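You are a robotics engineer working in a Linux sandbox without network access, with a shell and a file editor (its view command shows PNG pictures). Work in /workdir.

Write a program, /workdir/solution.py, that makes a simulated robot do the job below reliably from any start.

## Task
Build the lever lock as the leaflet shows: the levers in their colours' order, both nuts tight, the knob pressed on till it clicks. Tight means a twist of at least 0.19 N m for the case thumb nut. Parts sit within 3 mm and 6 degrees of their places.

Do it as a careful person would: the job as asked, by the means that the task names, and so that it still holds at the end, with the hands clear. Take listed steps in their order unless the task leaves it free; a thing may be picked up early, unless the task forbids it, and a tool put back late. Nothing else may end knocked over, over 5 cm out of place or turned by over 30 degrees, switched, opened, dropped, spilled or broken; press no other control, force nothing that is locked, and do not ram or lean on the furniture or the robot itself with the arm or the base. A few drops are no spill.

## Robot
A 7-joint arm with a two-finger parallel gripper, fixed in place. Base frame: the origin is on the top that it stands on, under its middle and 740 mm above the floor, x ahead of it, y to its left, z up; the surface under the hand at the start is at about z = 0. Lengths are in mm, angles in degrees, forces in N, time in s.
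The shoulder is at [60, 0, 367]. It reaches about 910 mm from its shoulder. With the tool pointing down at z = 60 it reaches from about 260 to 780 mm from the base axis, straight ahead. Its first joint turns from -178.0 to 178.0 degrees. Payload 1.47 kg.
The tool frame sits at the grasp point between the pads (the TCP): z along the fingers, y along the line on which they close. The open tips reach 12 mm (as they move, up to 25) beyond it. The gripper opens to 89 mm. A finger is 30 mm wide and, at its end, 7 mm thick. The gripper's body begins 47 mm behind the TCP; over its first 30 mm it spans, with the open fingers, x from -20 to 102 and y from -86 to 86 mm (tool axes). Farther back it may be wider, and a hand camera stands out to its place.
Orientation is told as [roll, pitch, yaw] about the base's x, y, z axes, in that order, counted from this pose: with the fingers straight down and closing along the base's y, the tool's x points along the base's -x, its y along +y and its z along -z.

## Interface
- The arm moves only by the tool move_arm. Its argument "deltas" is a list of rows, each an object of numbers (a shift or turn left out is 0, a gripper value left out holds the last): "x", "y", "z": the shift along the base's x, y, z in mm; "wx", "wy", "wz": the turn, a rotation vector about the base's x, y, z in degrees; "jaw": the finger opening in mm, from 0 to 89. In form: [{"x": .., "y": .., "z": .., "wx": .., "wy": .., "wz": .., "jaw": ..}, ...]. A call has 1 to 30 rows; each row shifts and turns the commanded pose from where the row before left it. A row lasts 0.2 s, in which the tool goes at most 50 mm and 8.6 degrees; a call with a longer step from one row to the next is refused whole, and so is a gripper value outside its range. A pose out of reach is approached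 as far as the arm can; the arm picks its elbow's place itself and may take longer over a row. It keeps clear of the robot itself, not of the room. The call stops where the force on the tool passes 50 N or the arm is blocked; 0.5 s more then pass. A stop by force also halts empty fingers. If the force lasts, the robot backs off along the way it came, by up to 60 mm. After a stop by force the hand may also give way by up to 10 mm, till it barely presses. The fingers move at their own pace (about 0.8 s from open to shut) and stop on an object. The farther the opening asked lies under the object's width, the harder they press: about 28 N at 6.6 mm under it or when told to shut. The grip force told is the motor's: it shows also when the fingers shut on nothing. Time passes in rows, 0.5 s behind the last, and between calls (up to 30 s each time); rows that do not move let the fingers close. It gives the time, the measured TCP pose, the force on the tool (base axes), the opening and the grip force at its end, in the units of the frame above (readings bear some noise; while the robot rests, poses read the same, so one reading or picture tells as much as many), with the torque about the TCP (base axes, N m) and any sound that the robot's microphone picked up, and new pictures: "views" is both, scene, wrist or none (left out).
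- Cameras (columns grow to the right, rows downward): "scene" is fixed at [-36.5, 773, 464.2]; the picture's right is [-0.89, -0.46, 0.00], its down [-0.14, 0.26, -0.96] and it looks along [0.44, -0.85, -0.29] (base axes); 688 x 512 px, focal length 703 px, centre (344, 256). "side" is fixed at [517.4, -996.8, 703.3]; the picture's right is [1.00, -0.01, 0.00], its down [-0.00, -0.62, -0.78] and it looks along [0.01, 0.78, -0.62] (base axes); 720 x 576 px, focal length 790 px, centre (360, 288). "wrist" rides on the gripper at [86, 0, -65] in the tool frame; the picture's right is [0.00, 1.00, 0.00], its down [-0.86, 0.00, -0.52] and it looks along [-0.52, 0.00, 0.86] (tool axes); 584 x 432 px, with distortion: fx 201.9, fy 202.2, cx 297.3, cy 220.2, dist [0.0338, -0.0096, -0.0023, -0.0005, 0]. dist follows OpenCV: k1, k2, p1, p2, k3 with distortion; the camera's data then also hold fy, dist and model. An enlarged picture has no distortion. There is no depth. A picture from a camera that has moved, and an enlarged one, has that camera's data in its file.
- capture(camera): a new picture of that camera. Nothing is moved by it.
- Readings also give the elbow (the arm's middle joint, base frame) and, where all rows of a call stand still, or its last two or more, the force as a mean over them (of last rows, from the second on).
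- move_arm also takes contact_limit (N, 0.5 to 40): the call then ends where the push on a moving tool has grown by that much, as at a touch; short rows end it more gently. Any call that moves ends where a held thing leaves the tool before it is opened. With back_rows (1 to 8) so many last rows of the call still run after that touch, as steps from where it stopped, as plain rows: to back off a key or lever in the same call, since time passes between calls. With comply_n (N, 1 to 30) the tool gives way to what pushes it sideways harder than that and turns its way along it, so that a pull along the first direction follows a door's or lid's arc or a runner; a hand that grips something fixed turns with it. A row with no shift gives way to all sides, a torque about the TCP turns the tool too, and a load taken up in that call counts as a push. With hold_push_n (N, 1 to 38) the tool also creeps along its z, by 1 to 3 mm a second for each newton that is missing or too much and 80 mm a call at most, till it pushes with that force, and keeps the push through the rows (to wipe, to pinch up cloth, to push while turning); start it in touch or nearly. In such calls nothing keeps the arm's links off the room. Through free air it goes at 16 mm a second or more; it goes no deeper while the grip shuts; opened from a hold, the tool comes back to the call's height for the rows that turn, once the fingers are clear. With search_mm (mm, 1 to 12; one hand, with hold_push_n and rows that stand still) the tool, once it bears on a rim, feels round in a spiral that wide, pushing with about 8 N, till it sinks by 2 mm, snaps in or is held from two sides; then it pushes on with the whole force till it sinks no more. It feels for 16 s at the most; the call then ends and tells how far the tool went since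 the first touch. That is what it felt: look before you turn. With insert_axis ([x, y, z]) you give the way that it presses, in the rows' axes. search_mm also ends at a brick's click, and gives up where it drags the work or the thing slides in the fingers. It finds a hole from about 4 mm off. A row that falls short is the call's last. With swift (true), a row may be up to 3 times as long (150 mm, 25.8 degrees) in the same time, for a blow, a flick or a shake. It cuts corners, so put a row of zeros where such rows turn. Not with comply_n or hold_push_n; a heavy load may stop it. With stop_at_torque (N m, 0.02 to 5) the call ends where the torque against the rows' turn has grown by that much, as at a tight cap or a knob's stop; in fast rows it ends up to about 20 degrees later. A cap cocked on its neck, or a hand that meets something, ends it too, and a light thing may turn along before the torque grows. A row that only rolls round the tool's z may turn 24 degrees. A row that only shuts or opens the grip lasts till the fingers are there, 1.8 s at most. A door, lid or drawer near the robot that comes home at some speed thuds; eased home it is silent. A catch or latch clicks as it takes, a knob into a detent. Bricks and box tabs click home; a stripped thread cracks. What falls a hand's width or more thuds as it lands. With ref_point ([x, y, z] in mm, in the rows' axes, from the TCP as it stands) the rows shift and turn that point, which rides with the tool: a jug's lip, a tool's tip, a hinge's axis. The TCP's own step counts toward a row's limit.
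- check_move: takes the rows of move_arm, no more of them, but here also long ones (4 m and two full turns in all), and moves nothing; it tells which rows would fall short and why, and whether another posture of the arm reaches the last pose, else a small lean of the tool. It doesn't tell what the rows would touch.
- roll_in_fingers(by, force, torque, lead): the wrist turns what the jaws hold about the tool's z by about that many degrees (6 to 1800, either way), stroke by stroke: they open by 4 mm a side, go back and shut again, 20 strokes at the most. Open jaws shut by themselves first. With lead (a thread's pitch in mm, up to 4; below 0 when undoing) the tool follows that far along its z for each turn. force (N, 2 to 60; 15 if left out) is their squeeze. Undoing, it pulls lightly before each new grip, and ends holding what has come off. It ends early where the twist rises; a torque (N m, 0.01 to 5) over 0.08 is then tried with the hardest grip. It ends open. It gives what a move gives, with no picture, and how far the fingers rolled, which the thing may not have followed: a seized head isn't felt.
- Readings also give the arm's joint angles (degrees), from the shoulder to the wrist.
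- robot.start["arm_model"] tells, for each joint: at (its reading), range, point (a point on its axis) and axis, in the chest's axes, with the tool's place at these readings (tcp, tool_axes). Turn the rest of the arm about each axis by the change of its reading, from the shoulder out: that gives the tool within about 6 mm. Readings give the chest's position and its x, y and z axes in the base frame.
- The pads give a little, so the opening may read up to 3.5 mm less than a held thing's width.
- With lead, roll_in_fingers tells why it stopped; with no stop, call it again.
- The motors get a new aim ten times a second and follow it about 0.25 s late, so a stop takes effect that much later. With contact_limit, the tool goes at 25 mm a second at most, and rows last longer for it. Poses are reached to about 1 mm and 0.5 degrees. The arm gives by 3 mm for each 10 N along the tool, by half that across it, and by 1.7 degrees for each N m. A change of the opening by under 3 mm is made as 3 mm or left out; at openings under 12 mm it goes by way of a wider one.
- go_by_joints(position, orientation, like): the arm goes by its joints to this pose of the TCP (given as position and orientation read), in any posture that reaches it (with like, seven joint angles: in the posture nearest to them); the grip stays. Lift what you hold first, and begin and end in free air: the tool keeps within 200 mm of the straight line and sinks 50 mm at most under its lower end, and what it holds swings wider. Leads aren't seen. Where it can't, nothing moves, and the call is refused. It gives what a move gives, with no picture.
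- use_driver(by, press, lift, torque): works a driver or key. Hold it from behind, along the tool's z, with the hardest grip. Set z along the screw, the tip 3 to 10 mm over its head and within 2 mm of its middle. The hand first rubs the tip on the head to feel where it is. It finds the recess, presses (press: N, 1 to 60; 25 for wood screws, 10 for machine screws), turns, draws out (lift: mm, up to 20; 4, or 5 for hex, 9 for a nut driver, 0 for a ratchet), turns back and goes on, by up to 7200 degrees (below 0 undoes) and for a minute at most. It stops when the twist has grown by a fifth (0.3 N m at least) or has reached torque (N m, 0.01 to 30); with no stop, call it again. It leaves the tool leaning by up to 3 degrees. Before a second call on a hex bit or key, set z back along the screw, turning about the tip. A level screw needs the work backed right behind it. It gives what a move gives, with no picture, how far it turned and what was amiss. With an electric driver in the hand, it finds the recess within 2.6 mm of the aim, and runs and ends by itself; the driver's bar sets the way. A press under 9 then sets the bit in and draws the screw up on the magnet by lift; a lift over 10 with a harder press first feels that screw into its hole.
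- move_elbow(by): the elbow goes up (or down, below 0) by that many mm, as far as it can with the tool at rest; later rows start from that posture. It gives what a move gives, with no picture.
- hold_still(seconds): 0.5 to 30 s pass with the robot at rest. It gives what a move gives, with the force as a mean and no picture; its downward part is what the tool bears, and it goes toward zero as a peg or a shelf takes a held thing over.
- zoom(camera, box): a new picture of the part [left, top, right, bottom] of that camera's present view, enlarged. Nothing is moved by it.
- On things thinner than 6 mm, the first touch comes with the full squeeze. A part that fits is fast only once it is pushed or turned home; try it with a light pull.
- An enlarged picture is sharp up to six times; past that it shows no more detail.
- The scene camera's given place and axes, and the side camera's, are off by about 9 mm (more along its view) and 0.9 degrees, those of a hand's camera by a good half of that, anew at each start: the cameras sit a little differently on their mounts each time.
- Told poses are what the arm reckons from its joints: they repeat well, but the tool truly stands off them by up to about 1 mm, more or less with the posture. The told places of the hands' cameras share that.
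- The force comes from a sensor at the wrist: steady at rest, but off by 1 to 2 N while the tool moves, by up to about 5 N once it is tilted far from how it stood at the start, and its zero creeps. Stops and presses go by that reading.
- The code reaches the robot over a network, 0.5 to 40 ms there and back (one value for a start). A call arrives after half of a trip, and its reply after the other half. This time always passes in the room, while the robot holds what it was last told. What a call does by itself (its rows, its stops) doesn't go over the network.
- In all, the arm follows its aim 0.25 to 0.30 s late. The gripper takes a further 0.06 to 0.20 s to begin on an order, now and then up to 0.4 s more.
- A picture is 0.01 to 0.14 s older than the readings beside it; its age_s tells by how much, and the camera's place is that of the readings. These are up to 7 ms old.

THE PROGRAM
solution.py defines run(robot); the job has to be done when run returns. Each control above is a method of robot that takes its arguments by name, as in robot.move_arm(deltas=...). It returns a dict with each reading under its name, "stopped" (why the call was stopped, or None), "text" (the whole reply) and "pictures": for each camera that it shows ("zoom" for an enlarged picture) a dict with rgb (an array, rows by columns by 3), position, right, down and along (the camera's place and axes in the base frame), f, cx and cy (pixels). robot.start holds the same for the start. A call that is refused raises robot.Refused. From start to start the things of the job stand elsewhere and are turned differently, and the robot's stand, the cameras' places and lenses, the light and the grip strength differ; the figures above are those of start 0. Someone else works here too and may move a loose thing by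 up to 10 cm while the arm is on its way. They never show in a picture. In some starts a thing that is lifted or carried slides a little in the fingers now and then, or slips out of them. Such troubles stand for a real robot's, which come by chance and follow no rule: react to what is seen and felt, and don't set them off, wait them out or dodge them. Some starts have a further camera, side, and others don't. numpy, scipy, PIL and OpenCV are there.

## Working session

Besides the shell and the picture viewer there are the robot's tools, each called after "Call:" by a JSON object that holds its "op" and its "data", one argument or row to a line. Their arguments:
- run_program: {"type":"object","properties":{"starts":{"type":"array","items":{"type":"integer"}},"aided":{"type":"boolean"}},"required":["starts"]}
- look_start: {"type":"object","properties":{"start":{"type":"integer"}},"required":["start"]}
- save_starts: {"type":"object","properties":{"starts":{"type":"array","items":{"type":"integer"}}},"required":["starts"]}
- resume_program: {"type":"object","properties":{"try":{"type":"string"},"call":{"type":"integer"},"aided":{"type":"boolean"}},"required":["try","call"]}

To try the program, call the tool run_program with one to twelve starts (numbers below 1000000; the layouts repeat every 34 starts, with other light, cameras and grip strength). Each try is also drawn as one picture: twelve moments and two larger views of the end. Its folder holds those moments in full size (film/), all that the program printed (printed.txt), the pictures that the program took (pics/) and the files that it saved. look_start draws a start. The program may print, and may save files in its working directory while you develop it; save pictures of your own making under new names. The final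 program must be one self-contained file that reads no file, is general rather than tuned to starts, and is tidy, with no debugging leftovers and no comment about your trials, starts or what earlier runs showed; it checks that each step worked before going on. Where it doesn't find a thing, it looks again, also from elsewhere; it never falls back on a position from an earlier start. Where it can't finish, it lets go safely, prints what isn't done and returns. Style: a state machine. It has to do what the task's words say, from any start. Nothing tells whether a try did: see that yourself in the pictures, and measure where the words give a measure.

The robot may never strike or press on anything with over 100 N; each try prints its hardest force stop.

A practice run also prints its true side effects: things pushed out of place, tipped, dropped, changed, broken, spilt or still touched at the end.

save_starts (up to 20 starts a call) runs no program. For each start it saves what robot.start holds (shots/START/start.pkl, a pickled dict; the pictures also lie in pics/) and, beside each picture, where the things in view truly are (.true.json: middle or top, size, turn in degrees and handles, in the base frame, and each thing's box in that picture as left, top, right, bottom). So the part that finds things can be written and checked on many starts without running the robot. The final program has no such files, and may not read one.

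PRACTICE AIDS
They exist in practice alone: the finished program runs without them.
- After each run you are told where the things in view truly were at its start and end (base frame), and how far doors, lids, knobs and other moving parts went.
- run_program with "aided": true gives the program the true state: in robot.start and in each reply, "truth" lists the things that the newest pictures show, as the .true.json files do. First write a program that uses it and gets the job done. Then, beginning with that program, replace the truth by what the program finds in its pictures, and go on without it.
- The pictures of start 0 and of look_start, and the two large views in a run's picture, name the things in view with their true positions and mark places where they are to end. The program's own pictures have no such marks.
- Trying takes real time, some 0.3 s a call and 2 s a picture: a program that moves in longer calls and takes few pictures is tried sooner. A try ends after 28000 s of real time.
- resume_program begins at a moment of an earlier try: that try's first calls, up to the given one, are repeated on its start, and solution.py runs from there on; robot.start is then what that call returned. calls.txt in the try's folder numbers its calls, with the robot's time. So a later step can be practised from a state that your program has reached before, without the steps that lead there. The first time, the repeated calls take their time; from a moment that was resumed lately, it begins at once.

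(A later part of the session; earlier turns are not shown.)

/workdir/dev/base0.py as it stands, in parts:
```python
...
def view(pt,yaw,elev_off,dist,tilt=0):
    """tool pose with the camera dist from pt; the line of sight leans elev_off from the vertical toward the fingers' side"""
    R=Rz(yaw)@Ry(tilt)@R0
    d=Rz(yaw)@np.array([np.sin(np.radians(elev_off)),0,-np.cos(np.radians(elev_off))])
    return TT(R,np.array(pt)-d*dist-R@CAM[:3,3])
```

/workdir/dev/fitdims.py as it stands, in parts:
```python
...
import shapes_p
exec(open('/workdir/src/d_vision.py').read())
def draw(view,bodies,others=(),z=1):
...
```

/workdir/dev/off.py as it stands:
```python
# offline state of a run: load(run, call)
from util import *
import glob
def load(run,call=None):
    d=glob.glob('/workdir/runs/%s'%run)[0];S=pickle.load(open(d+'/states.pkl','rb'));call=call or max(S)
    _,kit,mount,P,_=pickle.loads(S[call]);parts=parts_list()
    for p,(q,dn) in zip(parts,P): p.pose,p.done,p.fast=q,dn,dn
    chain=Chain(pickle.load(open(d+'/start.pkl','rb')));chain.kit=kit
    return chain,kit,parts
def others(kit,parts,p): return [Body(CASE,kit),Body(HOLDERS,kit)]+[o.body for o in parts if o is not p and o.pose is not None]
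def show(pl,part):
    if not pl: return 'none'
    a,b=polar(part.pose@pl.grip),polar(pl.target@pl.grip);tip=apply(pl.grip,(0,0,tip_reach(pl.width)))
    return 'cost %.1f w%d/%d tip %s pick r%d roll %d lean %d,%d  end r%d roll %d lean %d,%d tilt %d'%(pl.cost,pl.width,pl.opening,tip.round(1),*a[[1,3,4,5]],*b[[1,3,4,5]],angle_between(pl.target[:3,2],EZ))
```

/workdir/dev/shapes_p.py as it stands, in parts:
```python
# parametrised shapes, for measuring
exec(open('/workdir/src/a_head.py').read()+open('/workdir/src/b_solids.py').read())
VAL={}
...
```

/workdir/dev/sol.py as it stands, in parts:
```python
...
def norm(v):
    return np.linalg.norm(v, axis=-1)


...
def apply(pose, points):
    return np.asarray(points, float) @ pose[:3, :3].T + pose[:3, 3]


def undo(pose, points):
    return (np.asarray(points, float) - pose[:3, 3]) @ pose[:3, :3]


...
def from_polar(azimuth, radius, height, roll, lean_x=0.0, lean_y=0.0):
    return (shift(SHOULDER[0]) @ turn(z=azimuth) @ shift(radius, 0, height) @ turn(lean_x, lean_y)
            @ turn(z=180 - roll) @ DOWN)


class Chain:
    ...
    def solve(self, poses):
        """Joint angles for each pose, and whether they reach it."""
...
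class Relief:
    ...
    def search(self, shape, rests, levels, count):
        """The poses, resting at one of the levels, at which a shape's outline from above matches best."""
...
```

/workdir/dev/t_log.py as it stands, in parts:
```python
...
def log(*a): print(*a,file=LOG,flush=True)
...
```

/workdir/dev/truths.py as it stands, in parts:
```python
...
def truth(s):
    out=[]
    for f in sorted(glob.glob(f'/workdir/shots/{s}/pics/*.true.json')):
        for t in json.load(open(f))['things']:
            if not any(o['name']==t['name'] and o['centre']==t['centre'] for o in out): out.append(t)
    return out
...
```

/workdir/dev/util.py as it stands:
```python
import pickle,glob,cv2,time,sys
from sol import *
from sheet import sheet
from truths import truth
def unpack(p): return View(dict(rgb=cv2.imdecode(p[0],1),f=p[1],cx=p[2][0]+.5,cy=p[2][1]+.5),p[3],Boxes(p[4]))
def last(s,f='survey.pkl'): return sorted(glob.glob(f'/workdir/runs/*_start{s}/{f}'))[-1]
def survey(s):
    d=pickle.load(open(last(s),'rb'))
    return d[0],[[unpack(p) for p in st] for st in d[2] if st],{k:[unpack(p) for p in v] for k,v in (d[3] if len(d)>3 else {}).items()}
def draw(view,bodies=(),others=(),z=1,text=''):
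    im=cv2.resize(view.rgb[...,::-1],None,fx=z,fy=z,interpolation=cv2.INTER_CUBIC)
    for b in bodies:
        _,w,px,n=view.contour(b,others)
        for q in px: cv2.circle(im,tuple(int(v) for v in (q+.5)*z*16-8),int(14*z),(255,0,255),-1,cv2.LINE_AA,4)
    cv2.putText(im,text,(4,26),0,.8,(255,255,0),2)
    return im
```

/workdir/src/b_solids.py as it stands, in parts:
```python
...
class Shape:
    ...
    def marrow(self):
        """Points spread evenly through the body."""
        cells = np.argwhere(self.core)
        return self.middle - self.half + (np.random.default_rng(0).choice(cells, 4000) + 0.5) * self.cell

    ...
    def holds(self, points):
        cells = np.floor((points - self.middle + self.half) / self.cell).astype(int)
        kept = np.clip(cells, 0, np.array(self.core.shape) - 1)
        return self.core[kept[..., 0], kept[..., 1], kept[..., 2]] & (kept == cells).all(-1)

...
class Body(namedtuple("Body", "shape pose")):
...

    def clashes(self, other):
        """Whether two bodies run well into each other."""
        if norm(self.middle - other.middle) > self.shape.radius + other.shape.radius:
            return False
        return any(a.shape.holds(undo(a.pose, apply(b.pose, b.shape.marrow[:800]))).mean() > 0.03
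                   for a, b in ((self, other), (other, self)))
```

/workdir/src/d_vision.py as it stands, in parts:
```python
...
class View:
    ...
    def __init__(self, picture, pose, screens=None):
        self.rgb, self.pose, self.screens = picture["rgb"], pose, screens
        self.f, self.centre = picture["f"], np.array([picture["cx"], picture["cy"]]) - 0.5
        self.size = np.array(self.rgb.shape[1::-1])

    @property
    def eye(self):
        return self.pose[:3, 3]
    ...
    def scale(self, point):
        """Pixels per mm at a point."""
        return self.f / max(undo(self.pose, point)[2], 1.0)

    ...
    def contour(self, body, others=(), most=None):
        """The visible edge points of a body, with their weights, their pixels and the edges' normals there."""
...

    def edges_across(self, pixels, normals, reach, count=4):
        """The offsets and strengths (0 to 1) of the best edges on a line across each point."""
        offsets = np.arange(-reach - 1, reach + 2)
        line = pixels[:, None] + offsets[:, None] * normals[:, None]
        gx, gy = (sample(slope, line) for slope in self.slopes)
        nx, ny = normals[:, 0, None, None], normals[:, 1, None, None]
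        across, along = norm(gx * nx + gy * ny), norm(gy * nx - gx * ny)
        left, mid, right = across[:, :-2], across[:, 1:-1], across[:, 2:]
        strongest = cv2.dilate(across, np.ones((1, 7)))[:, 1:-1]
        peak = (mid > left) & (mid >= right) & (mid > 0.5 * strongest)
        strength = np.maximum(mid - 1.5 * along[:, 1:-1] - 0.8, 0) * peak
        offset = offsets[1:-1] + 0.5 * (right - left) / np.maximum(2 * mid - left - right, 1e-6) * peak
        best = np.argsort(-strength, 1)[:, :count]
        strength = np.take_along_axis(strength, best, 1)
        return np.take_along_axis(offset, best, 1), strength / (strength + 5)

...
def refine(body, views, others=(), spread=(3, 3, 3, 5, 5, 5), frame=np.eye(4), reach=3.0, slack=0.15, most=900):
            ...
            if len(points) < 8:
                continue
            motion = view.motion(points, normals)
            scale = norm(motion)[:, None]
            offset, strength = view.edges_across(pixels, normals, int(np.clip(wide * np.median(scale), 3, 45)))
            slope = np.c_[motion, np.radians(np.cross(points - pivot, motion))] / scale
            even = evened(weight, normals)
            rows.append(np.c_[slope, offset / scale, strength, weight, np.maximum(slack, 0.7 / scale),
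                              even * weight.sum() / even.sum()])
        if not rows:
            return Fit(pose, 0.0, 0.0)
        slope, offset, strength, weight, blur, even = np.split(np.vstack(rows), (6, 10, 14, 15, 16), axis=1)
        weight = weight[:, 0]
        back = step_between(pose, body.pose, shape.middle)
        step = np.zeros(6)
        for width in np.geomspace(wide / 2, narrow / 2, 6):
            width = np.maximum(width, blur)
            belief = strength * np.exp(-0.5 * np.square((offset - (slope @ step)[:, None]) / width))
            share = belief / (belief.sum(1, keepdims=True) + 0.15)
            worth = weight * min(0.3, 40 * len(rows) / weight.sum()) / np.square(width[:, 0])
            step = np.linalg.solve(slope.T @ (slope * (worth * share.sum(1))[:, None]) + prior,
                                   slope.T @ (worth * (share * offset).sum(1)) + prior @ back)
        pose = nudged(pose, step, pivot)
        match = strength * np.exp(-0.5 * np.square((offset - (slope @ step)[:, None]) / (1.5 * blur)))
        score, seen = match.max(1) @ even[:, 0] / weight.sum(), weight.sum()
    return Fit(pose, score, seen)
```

View /workdir/dev/s.png

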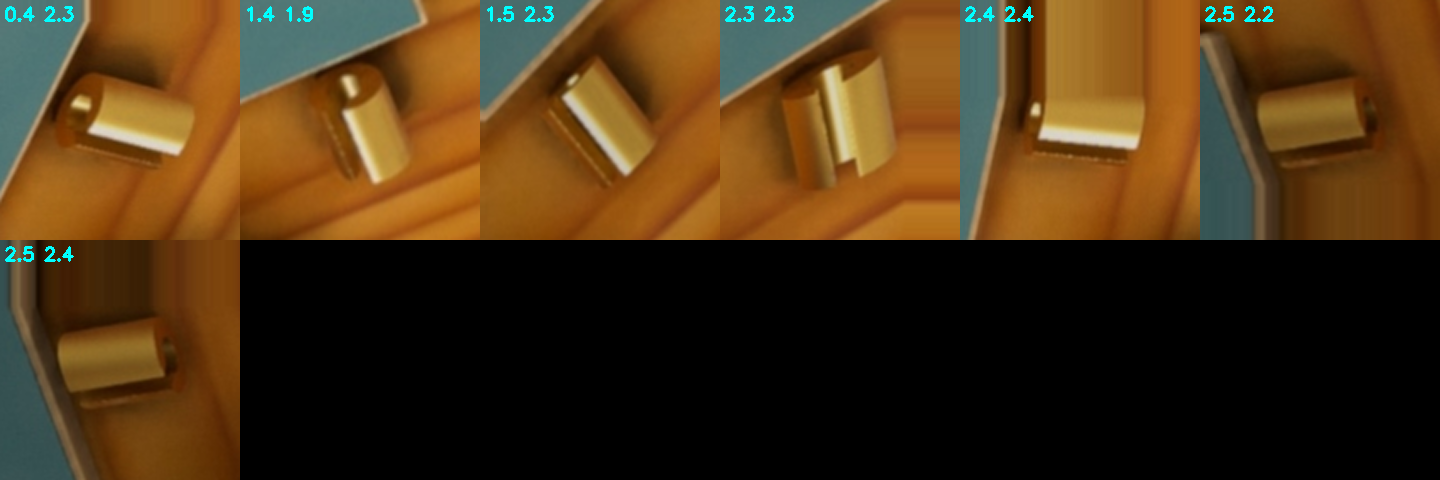

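```bash
cd /workdir && for r in 14 28 10; do echo "--- $r"; grep -n -B7 "slipped" runs/021_start$r/log.txt | grep -v miss | cut -c1-190; done; ls runs/*/survey.pkl runs/*/survey0.pkl | sed 's/runs\///' | tr '\n' ' '; cat dev/truths.py; python3 -c "
import json;print(json.load(open('shots/6/pics/000_side.true.json')))" | cut -c1-1500
```

```text
--- 14
356-    #258 t355 move_a n1 d[0.0 0.0 0.0] -> [221.0 -67.7 43.9] F[-0.1 0.0 -0.2] M[0.03 0.02 -0.01] w20.0 
357-== lift follower call 258 real 368
358-    #259 t356 move_a n4 d[0.0 0.0 12.0] contact=25 -> [220.5 -67.8 56.1] F[0.0 -0.2 -1.1] M[0.04 0.0 0.0] w20.0 
360-  F33 fit_in_hand follower score 0.65 seen 108 moved [-0.0 -0.0 0.1 0.5 -0.0 0.0] at [220.3 -75.6 37.0] tilt 0.5
361-== carry follower call 260 real 370
362-    #262 t358 move_a n17 d[-114.5 257.3 47.7] -> [148.3 -24.6 117.9] F[-0.2 -0.2 -0.4] M[0.05 -0.01 -0.01] w0.0 stopped in row 7: the held thing left the tool; the commanded pose is now 
363:!! FAILURE the follower slipped out of the fingers
--- 28
478-  F43 fit_in_hand follower score 0.68 seen 128 moved [0.3 0.1 -0.1 0.3 0.1 0.6] at [303.8 -133.9 37.0] tilt 0.5
479-== carry follower call 330 real 441
480-    #332 t406 move_a n22 d[-132.6 355.8 47.1] -> [-42.6 24.3 106.3] F[-0.6 0.5 -0.3] M[-0.07 -0.06 -0.05] w20.0 
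482-== insert follower call 332 real 445
483-  F44 fit_in_hand follower score 0.62 seen 126 moved [-0.2 0.3 -0.3 0.1 0.0 0.0] at [-42.0 25.9 84.3] tilt 0.2
484-    #334 t408 move_a n7 d[-0.0 0.4 -28.2] contact=4 -> [-40.9 24.3 86.6] F[-0.6 0.6 1.0] M[-0.06 -0.05 -0.05] w0.0 stopped in row 5: the held thing left the tool; the commanded pose is n
485:!! FAILURE the follower slipped out of the fingers
--- 10
618-    #442 t591 move_a n1 d[0.0 0.0 0.0] -> [37.9 -240.4 27.5] F[0.3 -0.2 -0.1] M[0.02 0.02 0.02] w24.4 
619-== lift first nut call 442 real 551
620-    #443 t592 move_a n4 d[0.0 0.0 12.0] contact=25 -> [38.2 -240.3 39.6] F[0.2 -0.2 -0.6] M[0.01 0.03 0.02] w24.4 
622-  F59 fit_in_hand first nut score 0.76 seen 77 moved [0.1 -0.2 -0.0 0.1 0.0 0.0] at [38.5 -240.2 19.3] tilt 0.2
623-== carry first nut call 444 real 553
624-    #446 t594 move_a n30 d[183.1 164.0 72.1] -> [45.6 -216.3 112.1] F[0.1 -0.2 -0.2] M[0.01 0.0 0.02] w0.0 stopped in row 6: the held thing left the tool; the commanded pose is now the m
625:!! FAILURE the first nut slipped out of the fingers
--
663-    #495 t642 move_a n1 d[0.0 0.0 0.0] -> [-22.4 -182.2 31.1] F[0.7 -0.4 0.6] M[-0.02 0.11 0.09] w24.1 
664-== lift first nut call 495 real 593
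665-    #496 t643 move_a n4 d[0.0 0.0 12.1] contact=25 -> [-23.0 -181.8 42.9] F[0.8 -0.2 0.0] M[-0.04 0.12 0.09] w24.1 
667-  F61 fit_in_hand first nut score 0.57 seen 94 moved [-0.3 -0.7 -0.4 -0.0 0.2 0.2] at [-25.7 -168.7 24.3] tilt 90.3
668-== carry first nut call 497 real 595
669-    #499 t645 move_a n20 d[39.6 -147.1 45.4] -> [7.5 -196.0 92.7] F[0.6 0.0 0.5] M[-0.06 0.08 0.07] w0.0 stopped in row 6: the held thing left the tool; the commanded pose is now the mea
670:!! FAILURE the first nut slipped out of the fingers
009_start0/survey.pkl 010_start10/survey.pkl 010_start13/survey.pkl 010_start14/survey.pkl 010_start21/survey.pkl 010_start22/survey.pkl 010_start24/survey.pkl 010_start25/survey.pkl 010_start28/survey.pkl 021_start10/survey0.pkl 021_start13/survey0.pkl 021_start14/survey0.pkl 021_start2/survey0.pkl 021_start22/survey0.pkl 021_start28/survey0.pkl 021_start6/survey0.pkl 021_start8/survey0.pkl import json,glob,pickle,sys
import numpy as np
def truth(s):
    out=[]
    for f in sorted(glob.glob(f'/workdir/shots/{s}/pics/*.true.json')):
        for t in json.load(open(f))['things']:
            if not any(o['name']==t['name'] and o['centre']==t['centre'] for o in out): out.append(t)
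    return out
if __name__=='__main__':
  for s in range(40):
    try: d=pickle.load(open(f'/workdir/shots/{s}/start.pkl','rb'))
    except: continue
    T=truth(s)
    g=lambda n:[t for t in T if t['name']==n]
    db=g('dead bolt')
    print(s,list(d['pictures']),d['position'],len(T),db and (db[0]['centre'],db[0]['yaw']), 'scene',d['pictures']['scene']['position'],d['pictures']['scene']['f'],d['pictures']['wrist']['f'], d['pictures']['wrist']['rgb'].shape)
{'time_s': 0.0, 'things': [{'name': 'dead bolt', 'centre': [250.0, -135.0, 24.0], 'size': [124.0, 26.0, 26.0], 'yaw': 43.0, 'tilt': 0, 'foot_top_z': [11.0, 37.0], 'box': [203, 375, 269, 439]}, {'name': 'red lock lever', 'centre': [305.0, 3.0, 21.0], 'size': [70.0, 28.0, 3.0], 'yaw': -45.0, 'tilt': 0, 'foot_top_z': [19.0, 22.0], 'box': [129, 363, 173, 396]}, {'name': 'yellow lock lever', 'centre': [223.0, -79.0, 21.0], 'size': [70.0, 28.0, 3.0], 'yaw': -45.0, 'tilt': 0, 'foot_top_z': [19.0, 22.0], 'box': [175, 403, 219, 441]}, {'name': 'green lock lever', 'centre': [346.0, 45.0, 21.0], 'size': [70.0, 28.0, 3.0], 'yaw': -45.0, 'tilt': 0, 'foot_top_z': [19.0, 22.0], 'box': [109, 344, 151, 376]}, {'name': 'blue lock lever', 'centre': [182.0, -120.0, 21.0], 'size': [70.0, 28.0, 3.0], 'yaw': -45.0, 'tilt': 0, 'foot_top_z': [19.0, 22.0], 'box': [209, 425, 244, 458]}, {'name': 'white lock lever', 'centre': [264.0, -38.0, 21.0], 'size': [70.0, 28.0, 3.0], 'yaw': -45.0, 'tilt': 0, 'foot_top_z': [19.0, 22.0], 'box': [151, 382, 195, 418]}, {'name': 'key curtain', 'centre': [513.0, -378.0, 23.0], 'size': [18.0, 18.0, 24.0], 'yaw': -45.0, 'tilt': 0, 'foot_top_z': [11.0, 35.0], 'box': [374, 268, 384, 283]}, {'name': 'latch follower', 'centre': [659.0, -512.0, 8.0], 'size': [20.0, 36.0, 27.0], 'yaw': 85.0, 'tilt': 90, 'foot_top_z': [-6.0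, 22.0], 'box': [430, 219, 448, 235]}, {'name': 'latch bolt', 'centre': [389.0, -57.0, 20.0], 'size': [110.0, 24.0, 18.0], 'yaw': 45.0, 'tilt': 0, 'foot_top_
```

```bash
cd /workdir/dev && cat > a_.py <<'E'
from off import *
import pickle
S=pickle.load(open('../runs/021_start22/states.pkl','rb'));print(list(S))
chain,kit,parts=load('021_start22');print(chain.low,chain.high)
for r in (150,175,200,225,250,300):
  for lean in (0,10,20):
    P=[from_polar(0,r,z,0,0,lean) for z in (20,50,80,130,200)]
    j,ok=chain.solve(P);print(r,lean,' '.join('%s(%d %d %d)'%('' if o else 'X',*q[[1,3,5]]) for q,o in zip(j,ok)))
E
python3 a_.py; cd ..; grep -E "CHECK" runs/021_start{2,8,14,28,6,10}/log.txt | cut -c1-260 | awk '{$2="";print}' | sort | uniq -c | sort -rn | head -12
```

```text
[114, 168, 196]
[-171. -112. -171.   36. -165.  -89. -155.] [171. 114. 171. 178. 165. 172. 155.]
150 0 X(27 178 -30) X(0 178 -10) X(-112 178 97) X(-112 178 94) X(-81 178 74)
150 10 (19 178 -7) X(4 178 4) X(-13 178 19) X(-37 178 43) X(-55 178 67)
150 20 (18 170 10) (7 173 19) (-4 174 29) (-21 175 46) (-39 170 68)
175 0 X(24 178 -24) X(7 178 -11) X(-15 178 7) X(-49 178 40) X(-63 178 61)
175 10 (18 174 -2) (6 176 6) X(-6 178 18) X(-27 178 38) (-45 174 61)
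175 20 (19 166 14) (9 168 21) (0 170 30) (-15 170 45) (-31 166 65)
200 0 (23 176 -19) X(9 178 -8) X(-6 178 4) X(-31 178 27) X(-51 178 53)
200 10 (19 169 0) (8 172 9) (-2 173 19) (-20 174 35) (-37 170 57)
200 20 (20 162 17) (11 164 24) (2 165 31) (-10 165 45) (-25 162 63)
225 0 (22 172 -14) (10 175 -5) (-1 177 4) (-21 178 23) (-41 174 47)
225 10 (19 165 4) (10 167 11) (0 169 20) (-14 169 35) (-30 165 54)
225 20 (21 157 20) (13 159 26) (5 160 33) (-6 160 45) (-19 157 61)
250 0 (22 168 -10) (12 170 -2) (1 172 6) (-15 173 22) (-33 169 43)
250 10 (21 161 7) (12 163 14) (3 164 21) (-9 164 34) (-23 161 52)
250 20 (23 153 23) (16 154 29) (9 155 35) (-1 155 46) (-14 152 61)
300 0 (24 159 -3) (15 161 2) (7 162 9) (-5 163 22) (-20 160 39)
300 10 (24 152 13) (17 153 19) (10 154 25) (0 154 35) (-13 152 50)
300 20 (27 143 29) (21 144 34) (15 145 39) (5 145 48) (-4 143 61)
     22 runs/021_start8/log.txt:  CHECK would fall short: row 2, 3, 4, 5, 6, 7, 8, 9 (row 2: the arm is stretched; short by 15.0 mm and 4.0 degrees; another posture of the arm reaches the last pose)
     14 runs/021_start8/log.txt:  CHECK would fall short: row 2, 3, 4, 5 (row 2: the arm is stretched; short by 4.0 mm and 8.0 degrees; another posture of the arm reaches the last pose)
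     12 runs/021_start8/log.txt:  CHECK would fall short: row 3, 4, 5, 6 (row 3: the arm is stretched; short by 10.0 mm and 15.0 degrees; another posture of the arm reaches the last pose)
     10 runs/021_start8/log.txt:  CHECK would fall short: row 4, 5, 6, 7, 8, 9, 10, 11, 12, 13, 14, 15, 16, 17, 18 (row 4: the arm is stretched; short by 8.0 mm and 19.0 degrees; another posture of the arm reaches the last pose)
     10 runs/021_start8/log.txt:  CHECK would fall short: row 2, 3, 4, 5, 6 (row 2: the arm is stretched; short by 2.0 mm and 3.0 degrees; another posture of the arm reaches the last pose)
      8 runs/021_start8/log.txt:  CHECK would fall short: row 4, 5, 6, 7, 8, 9, 10, 11, 12, 13, 14, 15, 16, 17, 18 (row 4: the arm is stretched; short by 8.0 mm and 20.0 degrees; another posture of the arm reaches the last pose)
      8 runs/021_start8/log.txt:  CHECK would fall short: row 4, 5, 6, 7, 8, 9, 10, 11, 12, 13, 14, 15, 16, 17, 18 (row 4: the arm is stretched; short by 10.0 mm and 24.0 degrees; another posture of the arm reaches the last pose)
      8 runs/021_start8/log.txt:  CHECK would fall short: row 3, 4, 5, 6, 7, 8 (row 3: the arm is stretched; short by 14.0 mm and 19.0 degrees; another posture of the arm reaches the last pose)
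      8 runs/021_start8/log.txt:  CHECK would fall short: row 2, 3, 4, 5, 6, 7, 8, 9 (row 2: the arm is stretched; short by 14.0 mm and 4.0 degrees; another posture of the arm reaches the last pose)
      8 runs/021_start8/log.txt:  CHECK would fall short: row 2, 3, 4, 5, 6, 7, 8, 9 (row 2: the arm is stretched; short by 13.0 mm and 4.0 degrees; another posture of the arm reaches the last pose)
      8 runs/021_start8/log.txt:  CHECK would fall short: row 2, 3, 4, 5, 6, 7, 8, 9 (row 2: the arm is stretched; short by 11.0 mm and 4.0 degrees; another posture of the arm reaches the last pose)
      6 runs/021_start8/log.txt:  CHECK would fall short: row 4, 5, 6, 7, 8 (row 4: the arm is stretched; short by 11.0 mm and 20.0 degrees; another posture of the arm reaches the last pose)
```

```bash
cd /workdir/dev && cat > a_.py <<'E'
from off import *
chain,kit,parts=load('021_start6');chain.kit=None
R=np.arange(650,900,5)
for off in (0,20,40,50,60):
  out=[]
  for lean in (0,10,20,30,40,50,60,68):
    j,ok=chain.solve([from_polar(0,r,20,0,lean*np.sin(np.radians(off)),-lean*np.cos(np.radians(off))) for r in R]);out.append(R[ok].max() if ok.any() else 0)
  print(off,out)
from truths import truth
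import collections
for s in range(34):
    T=truth(s);o=[]
    for t in T:
        r=np.hypot(t['centre'][0]-60,t['centre'][1])
        if (r>720 or t['tilt']>15): o.append('%s:r%d,t%d'%(t['name'].split()[-1][:5] if 'bolt' not in t['name'] else t['name'][:5],r,t['tilt']))
    print(s,*o,end=' | ')
E
python3 a_.py; grep -n "move_e" ../runs/021_start8/log.txt | cut -c1-220 | head -5
```

```text
0 [np.int64(710), np.int64(750), np.int64(780), np.int64(810), np.int64(825), np.int64(830), np.int64(825), np.int64(810)]
20 [np.int64(710), np.int64(745), np.int64(780), np.int64(800), np.int64(815), np.int64(820), np.int64(820), np.int64(825)]
40 [np.int64(710), np.int64(740), np.int64(765), np.int64(785), np.int64(795), np.int64(800), np.int64(805), np.int64(805)]
50 [np.int64(710), np.int64(735), np.int64(755), np.int64(770), np.int64(780), np.int64(785), np.int64(785), np.int64(780)]
60 [np.int64(710), np.int64(730), np.int64(745), np.int64(755), np.int64(760), np.int64(760), np.int64(755), np.int64(745)]
0 follo:r811,t0 cover:r767,t0 knob:r813,t0 | 1 follo:r728,t0 nut:r333,t28 | 2 | 3 curta:r741,t0 nut:r323,t46 | 4 follo:r788,t0 cover:r767,t0 nut:r422,t31 knob:r775,t0 | 5 follo:r760,t0 cover:r749,t0 nut:r510,t31 knob:r806,t0 | 6 follo:r788,t90 | 7 follo:r799,t0 cover:r788,t0 knob:r765,t0 | 8 bolt :r540,t90 knob:r752,t0 | 9 knob:r737,t0 | 10 follo:r738,t0 cover:r749,t0 nut:r446,t90 knob:r766,t0 | 11 follo:r745,t0 | 12 curta:r805,t0 cover:r724,t0 knob:r746,t0 | 13 knob:r790,t173 | 14 curta:r733,t90 knob:r731,t0 | 15 knob:r728,t0 | 16 | 17 nut:r345,t29 | 18 curta:r737,t90 | 19 bolt :r729,t90 cover:r735,t0 knob:r760,t0 | 20 curta:r667,t90 knob:r723,t0 | 21 follo:r802,t90 cover:r743,t0 | 22 bolt :r571,t90 | 23 follo:r746,t0 knob:r741,t0 | 24 follo:r727,t20 | 25 knob:r744,t0 | 26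 follo:r813,t0 cover:r797,t0 knob:r760,t0 | 27 follo:r797,t90 cover:r748,t0 knob:r792,t0 | 28 follo:r775,t0 cover:r735,t0 nut:r417,t31 nut:r487,t180 knob:r808,t0 | 29 knob:r818,t173 | 30 nut:r500,t53 | 31 knob:r727,t0 | 32 | 33 | 3:    #2 t7 move_e n0 d[0.0 0.0 0.0] by=250 -> [339.1 -242.8 299.7] F[0.1 0.0 0.1] M[-0.01 0.02 0.0] w88.7 j[-27 -18 -13 139 -4 58 4]  out of reach, approached as far as the arm can:row 1
400:    #297 t358 move_e n0 d[0.0 0.0 0.0] by=250 -> [-274.6 -86.1 126.4] F[0.2 0.1 -0.2] M[-0.01 0.03 0.02] w88.7 j[-47 16 31 146 172 -36 -116]  out of reach, approached as far as the arm can:row 1
403:    #300 t359 move_e n0 d[0.0 0.0 0.0] by=250 -> [-274.4 -86.1 126.4] F[0.2 0.0 -0.1] M[0.0 0.02 0.02] w88.7 j[-47 16 31 146 172 -36 -116]  out of reach, approached as far as the arm can:row 1
406:    #303 t360 move_e n0 d[0.0 0.0 0.0] by=250 -> [-274.4 -86.1 126.4] F[0.3 0.1 -0.2] M[-0.01 0.04 0.01] w88.7 j[-47 16 31 146 172 -36 -116]  out of reach, approached as far as the arm can:row 1
506:    #359 t430 move_e n0 d[0.0 0.0 0.0] by=250 -> [30.3 -23.4 125.6] F[0.3 0.0 0.0] M[0.0 0.04 0.01] w31.9 j[-42 47 24 88 157 -51 -144]  out of reach, approached as far as the arm can:row 1
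```

```bash
cd /workdir && grep -n "== insert dead\|== release dead" runs/021_start{8,28,22}/log.txt; awk '/== insert dead/,/== next_part/' runs/021_start28/log.txt | grep -E "^  F|kit moved|contact=2.5" | sed 's/fit_in_//; s/dead bolt score//; s/move_a //;s/contact=2.5//; s/M\[.*TOUCH/T/' | cut -c1-130 | head -48; grep "plan" runs/021_start28/log.txt | head -1
```

```text
runs/021_start8/log.txt:94:== insert dead bolt call 111 real 181
runs/021_start8/log.txt:244:== release dead bolt call 205 real 285
runs/021_start28/log.txt:71:== insert dead bolt call 84 real 130
runs/021_start28/log.txt:215:== release dead bolt call 175 real 234
runs/021_start22/log.txt:112:== insert dead bolt call 132 real 182
runs/021_start22/log.txt:161:== release dead bolt call 164 real 222
  F2 hand  0.59 seen 206 moved [0.0 -0.4 0.1 -0.0 0.0 -0.3] at [27.4 -24.0 83.4] tilt 0.1
  F3 hand  0.61 seen 203 moved [-0.0 -0.2 0.1 -0.0 0.0 0.0] at [28.0 -24.2 76.3] tilt 0.3
  kit moved [-0.19 -0.05 0.42] 
    #90 t107 n23 d[-0.0 0.1 -31.6]  -> [93.2 -24.4 86.0] F[0.1 0.1 -1.9] T; the commanded pose now lies on the row's line, as far 
  F4 hand  0.61 seen 207 moved [-0.1 0.2 -0.2 -0.1 -0.4 -0.1] at [27.6 -24.2 76.2] tilt 0.3
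  kit moved [-0.25 -0.08 0.43] 
    #96 t111 n22 d[0.0 -0.0 -31.4]  -> [92.2 -24.3 87.1] F[-0.5 0.8 -1.0] T; the commanded pose now lies on the row's line, as far
  F5 hand  0.59 seen 206 moved [-0.2 -0.2 -0.2 0.1 -0.1 0.0] at [28.2 -23.7 76.6] tilt 0.2
  kit moved [-0.19 0.03 0.44] 
    #104 t118 n23 d[0.0 -0.0 -31.5]  -> [93.8 -24.1 87.5] F[-0.1 0.4 -1.5] T; the commanded pose now lies on the row's line, as fa
  F6 hand  0.61 seen 207 moved [0.2 0.1 -0.1 0.0 -0.2 -0.0] at [28.1 -24.3 76.4] tilt 0.2
  kit moved [-0.26 -0.11 0.36] 
    #112 t125 n23 d[-0.1 0.1 -31.7]  -> [93.5 -24.3 86.2] F[-0.3 0.6 -1.5] T; the commanded pose now lies on the row's line, as fa
  F7 hand  0.59 seen 209 moved [-0.2 0.2 -0.3 0.0 -0.7 -0.1] at [28.0 -25.0 76.9] tilt 0.6
  kit moved [-0.08 -0.09 0.4] 
    #118 t130 n23 d[-0.0 0.0 -31.5]  -> [92.3 -23.9 86.5] F[-0.2 0.6 -1.4] T; the commanded pose now lies on the row's line, as fa
  F8 hand  0.60 seen 209 moved [-0.0 -0.2 -0.3 -0.0 -0.2 0.0] at [27.8 -23.9 76.1] tilt 0.2
  kit moved [-0.28 -0.1 0.38] 
    #124 t135 n22 d[0.0 -0.0 -31.5]  -> [91.7 -24.2 86.5] F[-0.5 0.5 -1.2] T; the commanded pose now lies on the row's line, as fa
  F9 hand  0.59 seen 208 moved [0.1 0.1 -0.0 -0.0 0.2 0.0] at [28.4 -24.6 76.6] tilt 0.3
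  kit moved [-0.18 -0.15 0.52] 
    #132 t142 n23 d[-0.1 0.0 -31.5]  -> [92.1 -24.7 86.3] F[0.2 0.1 -1.7] T; the commanded pose now lies on the row's line, as far
  F10 hand  0.59 seen 209 moved [0.3 -0.0 -0.0 0.0 -0.2 -0.0] at [27.8 -24.1 77.0] tilt 0.3
  kit moved [-0.31 -0.14 0.48] 
    #138 t147 n22 d[-0.0 -0.0 -31.5]  -> [93.0 -24.5 87.7] F[-0.2 0.6 -1.7] T; the commanded pose now lies on the row's line, as f
  F11 hand  0.59 seen 210 moved [-0.0 0.1 -0.1 0.1 -0.2 0.0] at [28.2 -23.8 76.8] tilt 0.3
  kit moved [-0.1 -0.06 0.36] 
    #146 t153 n23 d[-0.0 0.2 -31.5]  -> [94.3 -24.6 88.2] F[0.2 0.1 -1.5] T; the commanded pose now lies on the row's line, as far
  F12 hand  0.60 seen 210 moved [0.1 0.2 -0.1 0.0 0.0 -0.0] at [28.0 -24.0 76.7] tilt 0.5
  kit moved [-0.15 -0.14 0.37] 
    #154 t160 n22 d[0.0 0.2 -31.3]  -> [93.5 -23.5 88.1] F[0.2 0.2 -1.3] T; the commanded pose now lies on the row's line, as far 
  F13 hand  0.60 seen 208 moved [-0.0 -0.4 -0.2 0.1 -0.1 0.0] at [27.5 -23.7 76.3] tilt 0.4
  kit moved [-0.25 0.01 0.43] 
    #162 t166 n22 d[0.5 -0.4 -31.4]  -> [92.9 -23.0 88.0] F[0.2 0.1 -1.8] T; the commanded pose now lies on the row's line, as far
  F14 hand  0.61 seen 209 moved [0.0 0.1 -0.1 -0.1 -0.1 0.0] at [27.6 -24.0 76.5] tilt 0.2
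  kit moved [-0.25 0.03 0.3] 
    #169 t172 n23 d[0.0 -0.0 -31.5]  -> [92.0 -23.6 88.0] F[0.1 0.2 -1.9] T; the commanded pose now lies on the row's line, as far
  F15 hand  0.60 seen 208 moved [-0.1 -0.1 -0.1 0.1 -0.1 -0.0] at [27.2 -24.3 76.1] tilt 0.0
  kit moved [-0.25 -0.08 0.43] 
    #175 t180 n22 d[-0.0 0.0 -31.4]  -> [91.6 -24.4 61.3] F[0.0 0.2 -0.4] M[0.0 0.08 -0.01] w26.0 
  F16 seat  0.66 seen 251 moved [0.0 -0.3 -0.2 -0.1 0.5 -0.1] at [28.0 -24.3 45.8] tilt 0.5
  plan seat cost 3.0 w26/37 tip [65.1 0.0 1.7] pick r339 roll -71 lean 0,0  end r573 roll 9 lean 0,0 tilt 0
```

```bash
cd /workdir && cat > dev/I <<'E'
#!/usr/bin/env python3
# I RUN : insertions with more than two tries: tool place (kit), force change (kit axes)
import sys,glob,re,numpy as np
for d in sorted(glob.glob('/workdir/runs/%s*'%sys.argv[1])):
    try: yaw=np.radians(float(re.search(r'kit \[.*\] (\S+)',open(d+'/printed.txt').read())[1]))
    except: continue
    R=np.array([[np.cos(yaw),np.sin(yaw),0],[-np.sin(yaw),np.cos(yaw),0],[0,0,1]]);cur=None;T=[];last=0
    for l in open(d+'/log.txt'):
        if l.startswith('=='):
            if cur and len(T)>int((sys.argv+[2])[2]): print(d[-11:],cur,' '.join('%.1f,%.1f,%.0f(%.1f,%.1f,%.1f)'%(*(p-T[-1][0]),*f) for p,f in T))
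            cur=l.split()[2] if l.startswith('== insert') else None;T=[]
        m=re.search(r'-> \[(.*?)\] F\[(.*?)\]',l)
        if m:
            p,f=(np.array(x.split(),float) for x in m.groups())
            if 'contact=2.5' in l: T.append((p,R@(f-last)))
            last=f
E
chmod +x dev/I; dev/I 021 1; dev/I 012 1
```

```text
/021_start2 follower 0.4,-0.1,3(-0.1,-0.0,0.3) 0.5,0.0,3(-0.2,0.2,0.9) 1.0,0.3,3(-0.1,-0.0,0.8) 0.9,1.1,3(-0.1,-0.3,1.1) 0.3,0.8,3(0.1,0.0,1.0) -0.2,0.0,3(0.1,-0.1,1.0) 0.0,0.0,0(0.1,0.3,0.9)
/021_start2 curtain 1.0,0.3,4(0.1,-0.2,0.5) 0.0,0.0,0(-0.1,-0.0,0.5)
/021_start2 key 1.2,0.4,43(-0.3,-0.2,0.1) 0.3,-0.1,41(0.1,0.1,0.1) 0.8,-0.3,42(-1.1,0.1,0.4) 1.4,0.2,43(0.0,0.0,0.8) 0.1,0.3,41(-0.6,0.2,-0.1) 0.0,-0.1,0(0.0,0.0,0.1) 0.0,0.0,0(-0.3,0.1,0.7)
021_start22 dead 0.7,0.0,25(-0.5,0.1,0.1) 0.8,-0.1,25(-0.6,-0.0,0.4) 1.3,-0.6,25(-0.7,0.3,1.0) 1.7,0.6,28(0.4,-0.3,0.5) 0.0,0.0,0(-0.5,0.2,0.0)
021_start28 dead 1.6,0.0,25(0.1,-0.1,-0.2) 0.6,0.1,26(-0.8,-0.1,0.9) 2.2,0.3,26(-0.3,0.0,0.5) 1.9,0.1,25(-0.5,-0.1,0.0) 0.7,0.5,25(-0.5,0.1,0.2) 0.1,0.2,25(-0.6,-0.4,0.6) 0.5,-0.3,25(0.1,-0.1,0.2) 1.4,-0.1,26(-0.6,0.1,0.2) 2.7,-0.2,27(0.2,0.1,0.2) 1.9,0.9,27(0.0,0.1,0.5) 1.3,1.4,27(0.0,0.1,0.0) 0.4,0.8,27(-0.1,0.1,0.0) 0.0,0.0,0(-0.1,0.1,1.4)
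/021_start8 dead 1.0,-0.2,24(-0.5,0.1,0.0) 1.2,0.5,26(-0.1,0.1,0.0) 2.5,0.3,28(-0.1,0.1,0.1) 2.1,1.3,27(-0.1,-0.0,0.1) 1.1,1.0,27(0.0,0.0,-0.1) 0.4,0.7,21(-0.8,-0.1,0.1) 1.8,-0.7,27(0.1,0.1,0.0) 1.8,-0.4,27(-0.5,-0.1,0.0) 2.8,0.3,26(0.1,-0.1,0.1) 2.6,1.2,28(-0.3,-0.0,0.3) 1.6,1.3,28(0.1,0.1,0.2) 1.2,1.6,28(-0.3,-0.0,0.0) 0.0,0.0,0(0.1,0.1,0.2)
```

```bash
cd /workdir && python3 - <<'E'
import re,glob,numpy as np
for f in sorted(glob.glob('runs/0[12][0-9]_*/log.txt')):
    for l in open(f):
        m=re.match(r'  (F\d+) fit_in_hand (.*) score (\S+) seen (\d+) moved \[(.*?)\]',l)
        if m:
            d=np.array(m[5].split(),float)
            if np.abs(d[:3]).max()>1 or np.abs(d[3:]).max()>2 or float(m[3])<.42: print(f[5:16],m[1],m[2],m[3],m[4],m[5])
E
dev/L 021_start10 | sed -n '/first nut/,$p' | head -24
```

```text
011_start0/ F7 red lever 0.65 180 0.6 -0.0 1.3 0.0 3.0 0.1
011_start0/ F11 yellow lever 0.65 202 -0.8 -1.7 0.2 -0.0 0.0 -0.5
011_start0/ F21 green lever 0.65 185 -0.9 -2.0 0.5 0.4 -0.3 0.2
012_start0/ F30 white lever 0.11 31 0.9 0.0 4.1 0.0 -0.9 0.2
012_start9/ F33 white lever 0.68 191 0.4 0.0 1.0 0.4 4.2 0.0
015_start1/ F7 second nut 0.66 78 0.2 1.0 -0.2 1.8 -2.3 0.0
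016_start7/ F15 spindle 0.39 92 -0.2 0.1 -0.0 -0.1 0.0 -0.2
016_start7/ F16 spindle 0.41 90 -0.0 -0.1 0.1 0.3 -0.0 -0.2
019_start7/ F1 spindle 0.65 82 -0.1 0.3 -0.0 0.4 -0.2 2.2
020_start7/ F9 key 0.67 86 1.8 -0.3 -1.0 -0.0 1.0 -1.3
021_start10 F13 yellow lever 0.67 193 0.3 -0.1 1.7 0.0 4.2 0.2
021_start10 F43 latch bolt 0.68 134 0.0 -0.9 2.2 0.3 -1.0 -0.4
021_start2/ F63 cover 0.41 263 -0.2 -0.1 0.1 -0.1 -0.1 0.0
021_start2/ F78 spindle 0.56 90 -0.2 0.2 -0.0 0.3 -0.0 -2.1
  F58 first nut 0.70 seen 193 [0.3 -0.3 -0.0 0.0 -0.1 -68.6] at [38.0 -240.5 6.9] tilt 0.0
  plan seat cost 1.0 w24/35 tip [0.0 0.0 1.7] pick r513 roll 0 lean 0,0  end r551 roll -149 lean 0,0 tilt 0
  F59 hand first nut 0.76 seen 77 [0.1 -0.2 -0.0 0.1 0.0 0.0] at [38.5 -240.2 19.3] tilt 0.2
!! FAILURE the first nut slipped out of the fingers
== survey first nut call 446 real 554
  F60 first nut 0.52 seen 168 [0.3 -0.4 -0.5 -0.0 -0.0 -0.2] at [-24.8 -168.5 12.2] tilt 90.0
  plan TABLE cost 5.8 w24/35 tip [-0.0 -3.0 7.1] pick r448 roll -100 lean 29,5  end r586 roll -23 lean -11,27 tilt 30
  F61 hand first nut 0.57 seen 94 [-0.3 -0.7 -0.4 -0.0 0.2 0.2] at [-25.7 -168.7 24.3] tilt 90.3
!! FAILURE the first nut slipped out of the fingers
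== survey first nut call 499 real 596
  F62 first nut 0.18 seen 168 [-0.9 3.4 5.3 26.7 11.3 21.9] at [34.9 136.7 23.0] tilt 28.8
  F63 first nut 0.55 seen 290 [0.1 -0.3 -0.3 0.0 -0.0 -102.8] at [33.0 -206.1 7.2] tilt 180.0
  plan TABLE cost 13.7 w24/35 tip [-1.5 2.6 7.0] pick r516 roll -7 lean -2,19  end r521 roll -19 lean 21,-60 tilt 95
  F64 hand first nut 0.68 seen 107 [0.0 0.1 -0.0 0.3 -0.1 -0.5] at [32.7 -206.2 19.5] tilt 179.4
!! FAILURE the first nut cannot be brought to its place
  F65 hand first nut 0.67 seen 109 [-0.1 0.3 -0.0 0.0 -0.0 -0.0] at [70.1 -209.9 65.0] tilt 179.4
  F66 first nut 0.59 seen 289 [-0.0 0.1 -1.1 -0.6 -0.3 -0.0] at [70.3 -209.9 6.3] tilt 180.0
  plan TABLE cost 13.7 w24/35 tip [-1.5 2.6 7.0] pick r553 roll -8 lean -2,19  end r521 roll -19 lean 21,-60 tilt 95
  F67 hand first nut 0.66 seen 109 [-0.2 0.0 -0.4 0.2 -0.2 -0.2] at [69.7 -209.7 18.8] tilt 179.6
!! FAILURE the first nut cannot be brought to its place
  F68 hand first nut 0.67 seen 109 [0.2 -0.2 -0.0 0.0 -0.0 -0.0] at [69.9 -209.9 64.6] tilt 179.5
  F69 first nut 0.57 seen 289 [-0.0 -0.1 -0.4 -0.2 -0.4 -0.0] at [70.1 -209.3 6.3] tilt 180.0
  plan TABLE cost 13.7 w24/35 tip [-1.5 2.6 7.0] pick r553 roll -8 lean -2,19  end r521 roll -19 lean 21,-60 tilt 95
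  F70 hand first nut 0.67 seen 110 [0.4 -0.1 -0.1 0.1 -0.3 -0.1] at [70.0 -209.0 19.0] tilt 179.5
```

```bash
cd /workdir && cp -r src /tmp/src_021 && cat dev/E && sed -n 1,60p src/b_solids.py && dev/E <<'E'
# ---- vision: edges that known bodies account for
sub('src/d_vision.py','''        self.size = np.array(self.rgb.shape[1::-1])

    @property''','''        self.size = np.array(self.rgb.shape[1::-1])
        self.claimed = np.zeros(self.rgb.shape[:2], np.uint8)      # where known bodies account for the edges

    @property''','''    def edges_across(self''','''    def claim(self, bodies):
        """Marks the edges of these bodies, so that they do not pass for those of another."""
        for body in bodies:
            points, _, pixels, _ = self.contour(body, (), 3000)
            if len(points):
                marks = np.zeros_like(self.claimed)
                marks[tuple(np.int32(pixels + 0.5).T[::-1])] = 1
                size = 2 * round(max(1.0 * self.scale(points.mean(0)), 2)) + 1
                self.claimed |= cv2.dilate(marks, cv2.getStructuringElement(cv2.MORPH_ELLIPSE, (size, size)))

    def edges_across(self''','''                              even * weight.sum() / even.sum()])''','''                              even * weight.sum() / even.sum(), view.claimed[tuple(np.int32(pixels + 0.5).T[::-1])]])''',
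'''        slope, offset, strength, weight, blur, even = np.split(np.vstack(rows), (6, 10, 14, 15, 16), axis=1)''',
'''        slope, offset, strength, weight, blur, even, claimed = np.split(np.vstack(rows), (6, 10, 14, 15, 16, 17), 1)''',
'''        score, seen = match.max(1) @''','''        match = np.where(claimed, np.minimum(match, 0.3), match)
        score, seen = match.max(1) @''')
sub('src/b_solids.py','''    def clashes(self, other):
        """Whether two bodies run well into each other."""
        if norm(self.middle - other.middle) > self.shape.radius + other.shape.radius:
            return False
        return any(a.shape.holds(undo(a.pose, apply(b.pose, b.shape.marrow[:800]))).mean() > 0.03
                   for a, b in ((self, other), (other, self)))''','''    def overlap(self, other):
        """How much of one of two bodies lies inside the other, as a share."""
        if norm(self.middle - other.middle) > self.shape.radius + other.shape.radius:
            return 0.0
        return max(a.shape.holds(undo(a.pose, apply(b.pose, b.shape.marrow[:800]))).mean()
                   for a, b in ((self, other), (other, self)))

    def clashes(self, other):
        return self.overlap(other) > 0.03''')
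E
```

```text
#!/bin/bash
# E : runs an edit script from stdin with sub/cut
cd /workdir/dev && (echo "from ed import *"; cat) | python3 -


# ------------------------------------------------------------------------------------------ solid models

SAMPLE = 1.5        # spacing of the points on a model's edges and faces
CREASE = 28         # faces that meet at a larger angle show an edge


def walk(loop, closed=True, step=SAMPLE):
    """Evenly spaced points along a polygon, with its direction there."""
    loop = np.array(list(loop) + list(loop[:1]) * closed, float)
    run = np.r_[0, np.cumsum(norm(np.diff(loop, axis=0)))]
    count = max(3, round(run[-1] / step))
    at = (np.arange(count) + 0.5) * run[-1] / count
    points = np.c_[np.interp(at, run, loop[:, 0]), np.interp(at, run, loop[:, 1])]
    return points, unit(np.diff(loop, axis=0))[np.searchsorted(run, at) - 1]


def lift(points, z=0.0):
    return np.c_[points, np.broadcast_to(z, len(points))]


def edge_rows(point, along, face, other_face, sharp):
    rows = np.broadcast_arrays(point, along, face, other_face, np.full((len(point), 1), float(sharp)))
    return np.hstack(rows)[:, :13]


class Section:
    """A flat region, with the depth of any point inside it."""

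    def __init__(self, loops):
        self.low = np.min(loops[0], axis=0) - 1
        size = np.max(loops[0], axis=0) + 1 - self.low
        self.cell = max(0.1, size.max() / 900)
        mask = np.zeros(np.ceil(size / self.cell).astype(int)[::-1], np.uint8)
        cv2.fillPoly(mask, [np.int32((np.array(loop) - self.low) / self.cell) for loop in loops], 1)
        self.map = cv2.distanceTransform(mask, cv2.DIST_L2, 3).T * self.cell

    def depth(self, points):
        cell = np.clip(((points - self.low) / self.cell).astype(int), 0, np.array(self.map.shape) - 1)
        return self.map[cell[:, 0], cell[:, 1]]


class Prism:
    """An outline with holes, drawn out along the z of a frame. A solid with trust 0 only hides and blocks."""

    def __init__(self, outline, z0, z1, holes=(), frame=np.eye(4), trust=1.0):
        self.loops, self.z0, self.z1, self.frame, self.trust = [outline, *holes], z0, z1, frame, trust
        self.rims = np.zeros((0, 6))
        rows = []
        for number, loop in enumerate(self.loops):
            loop = np.array(loop, float)
            if (cv2.contourArea(np.float32(loop), True) > 0) != (number == 0):
                loop = loop[::-1]
            points, along = walk(loop)
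            for z, cap in ((z0, -EZ), (z1, EZ)):
                rows.append(edge_rows(lift(points, z), lift(along), np.cross(lift(along), EZ), cap, True))
            walls = np.cross(unit(lift(np.roll(loop, -1, 0) - loop)), EZ)
            heights = walk([(z0, 0), (z1, 0)], False)[0][:, 0]
            for corner, a, b in zip(loop, walls, np.roll(walls, 1, 0)):
```

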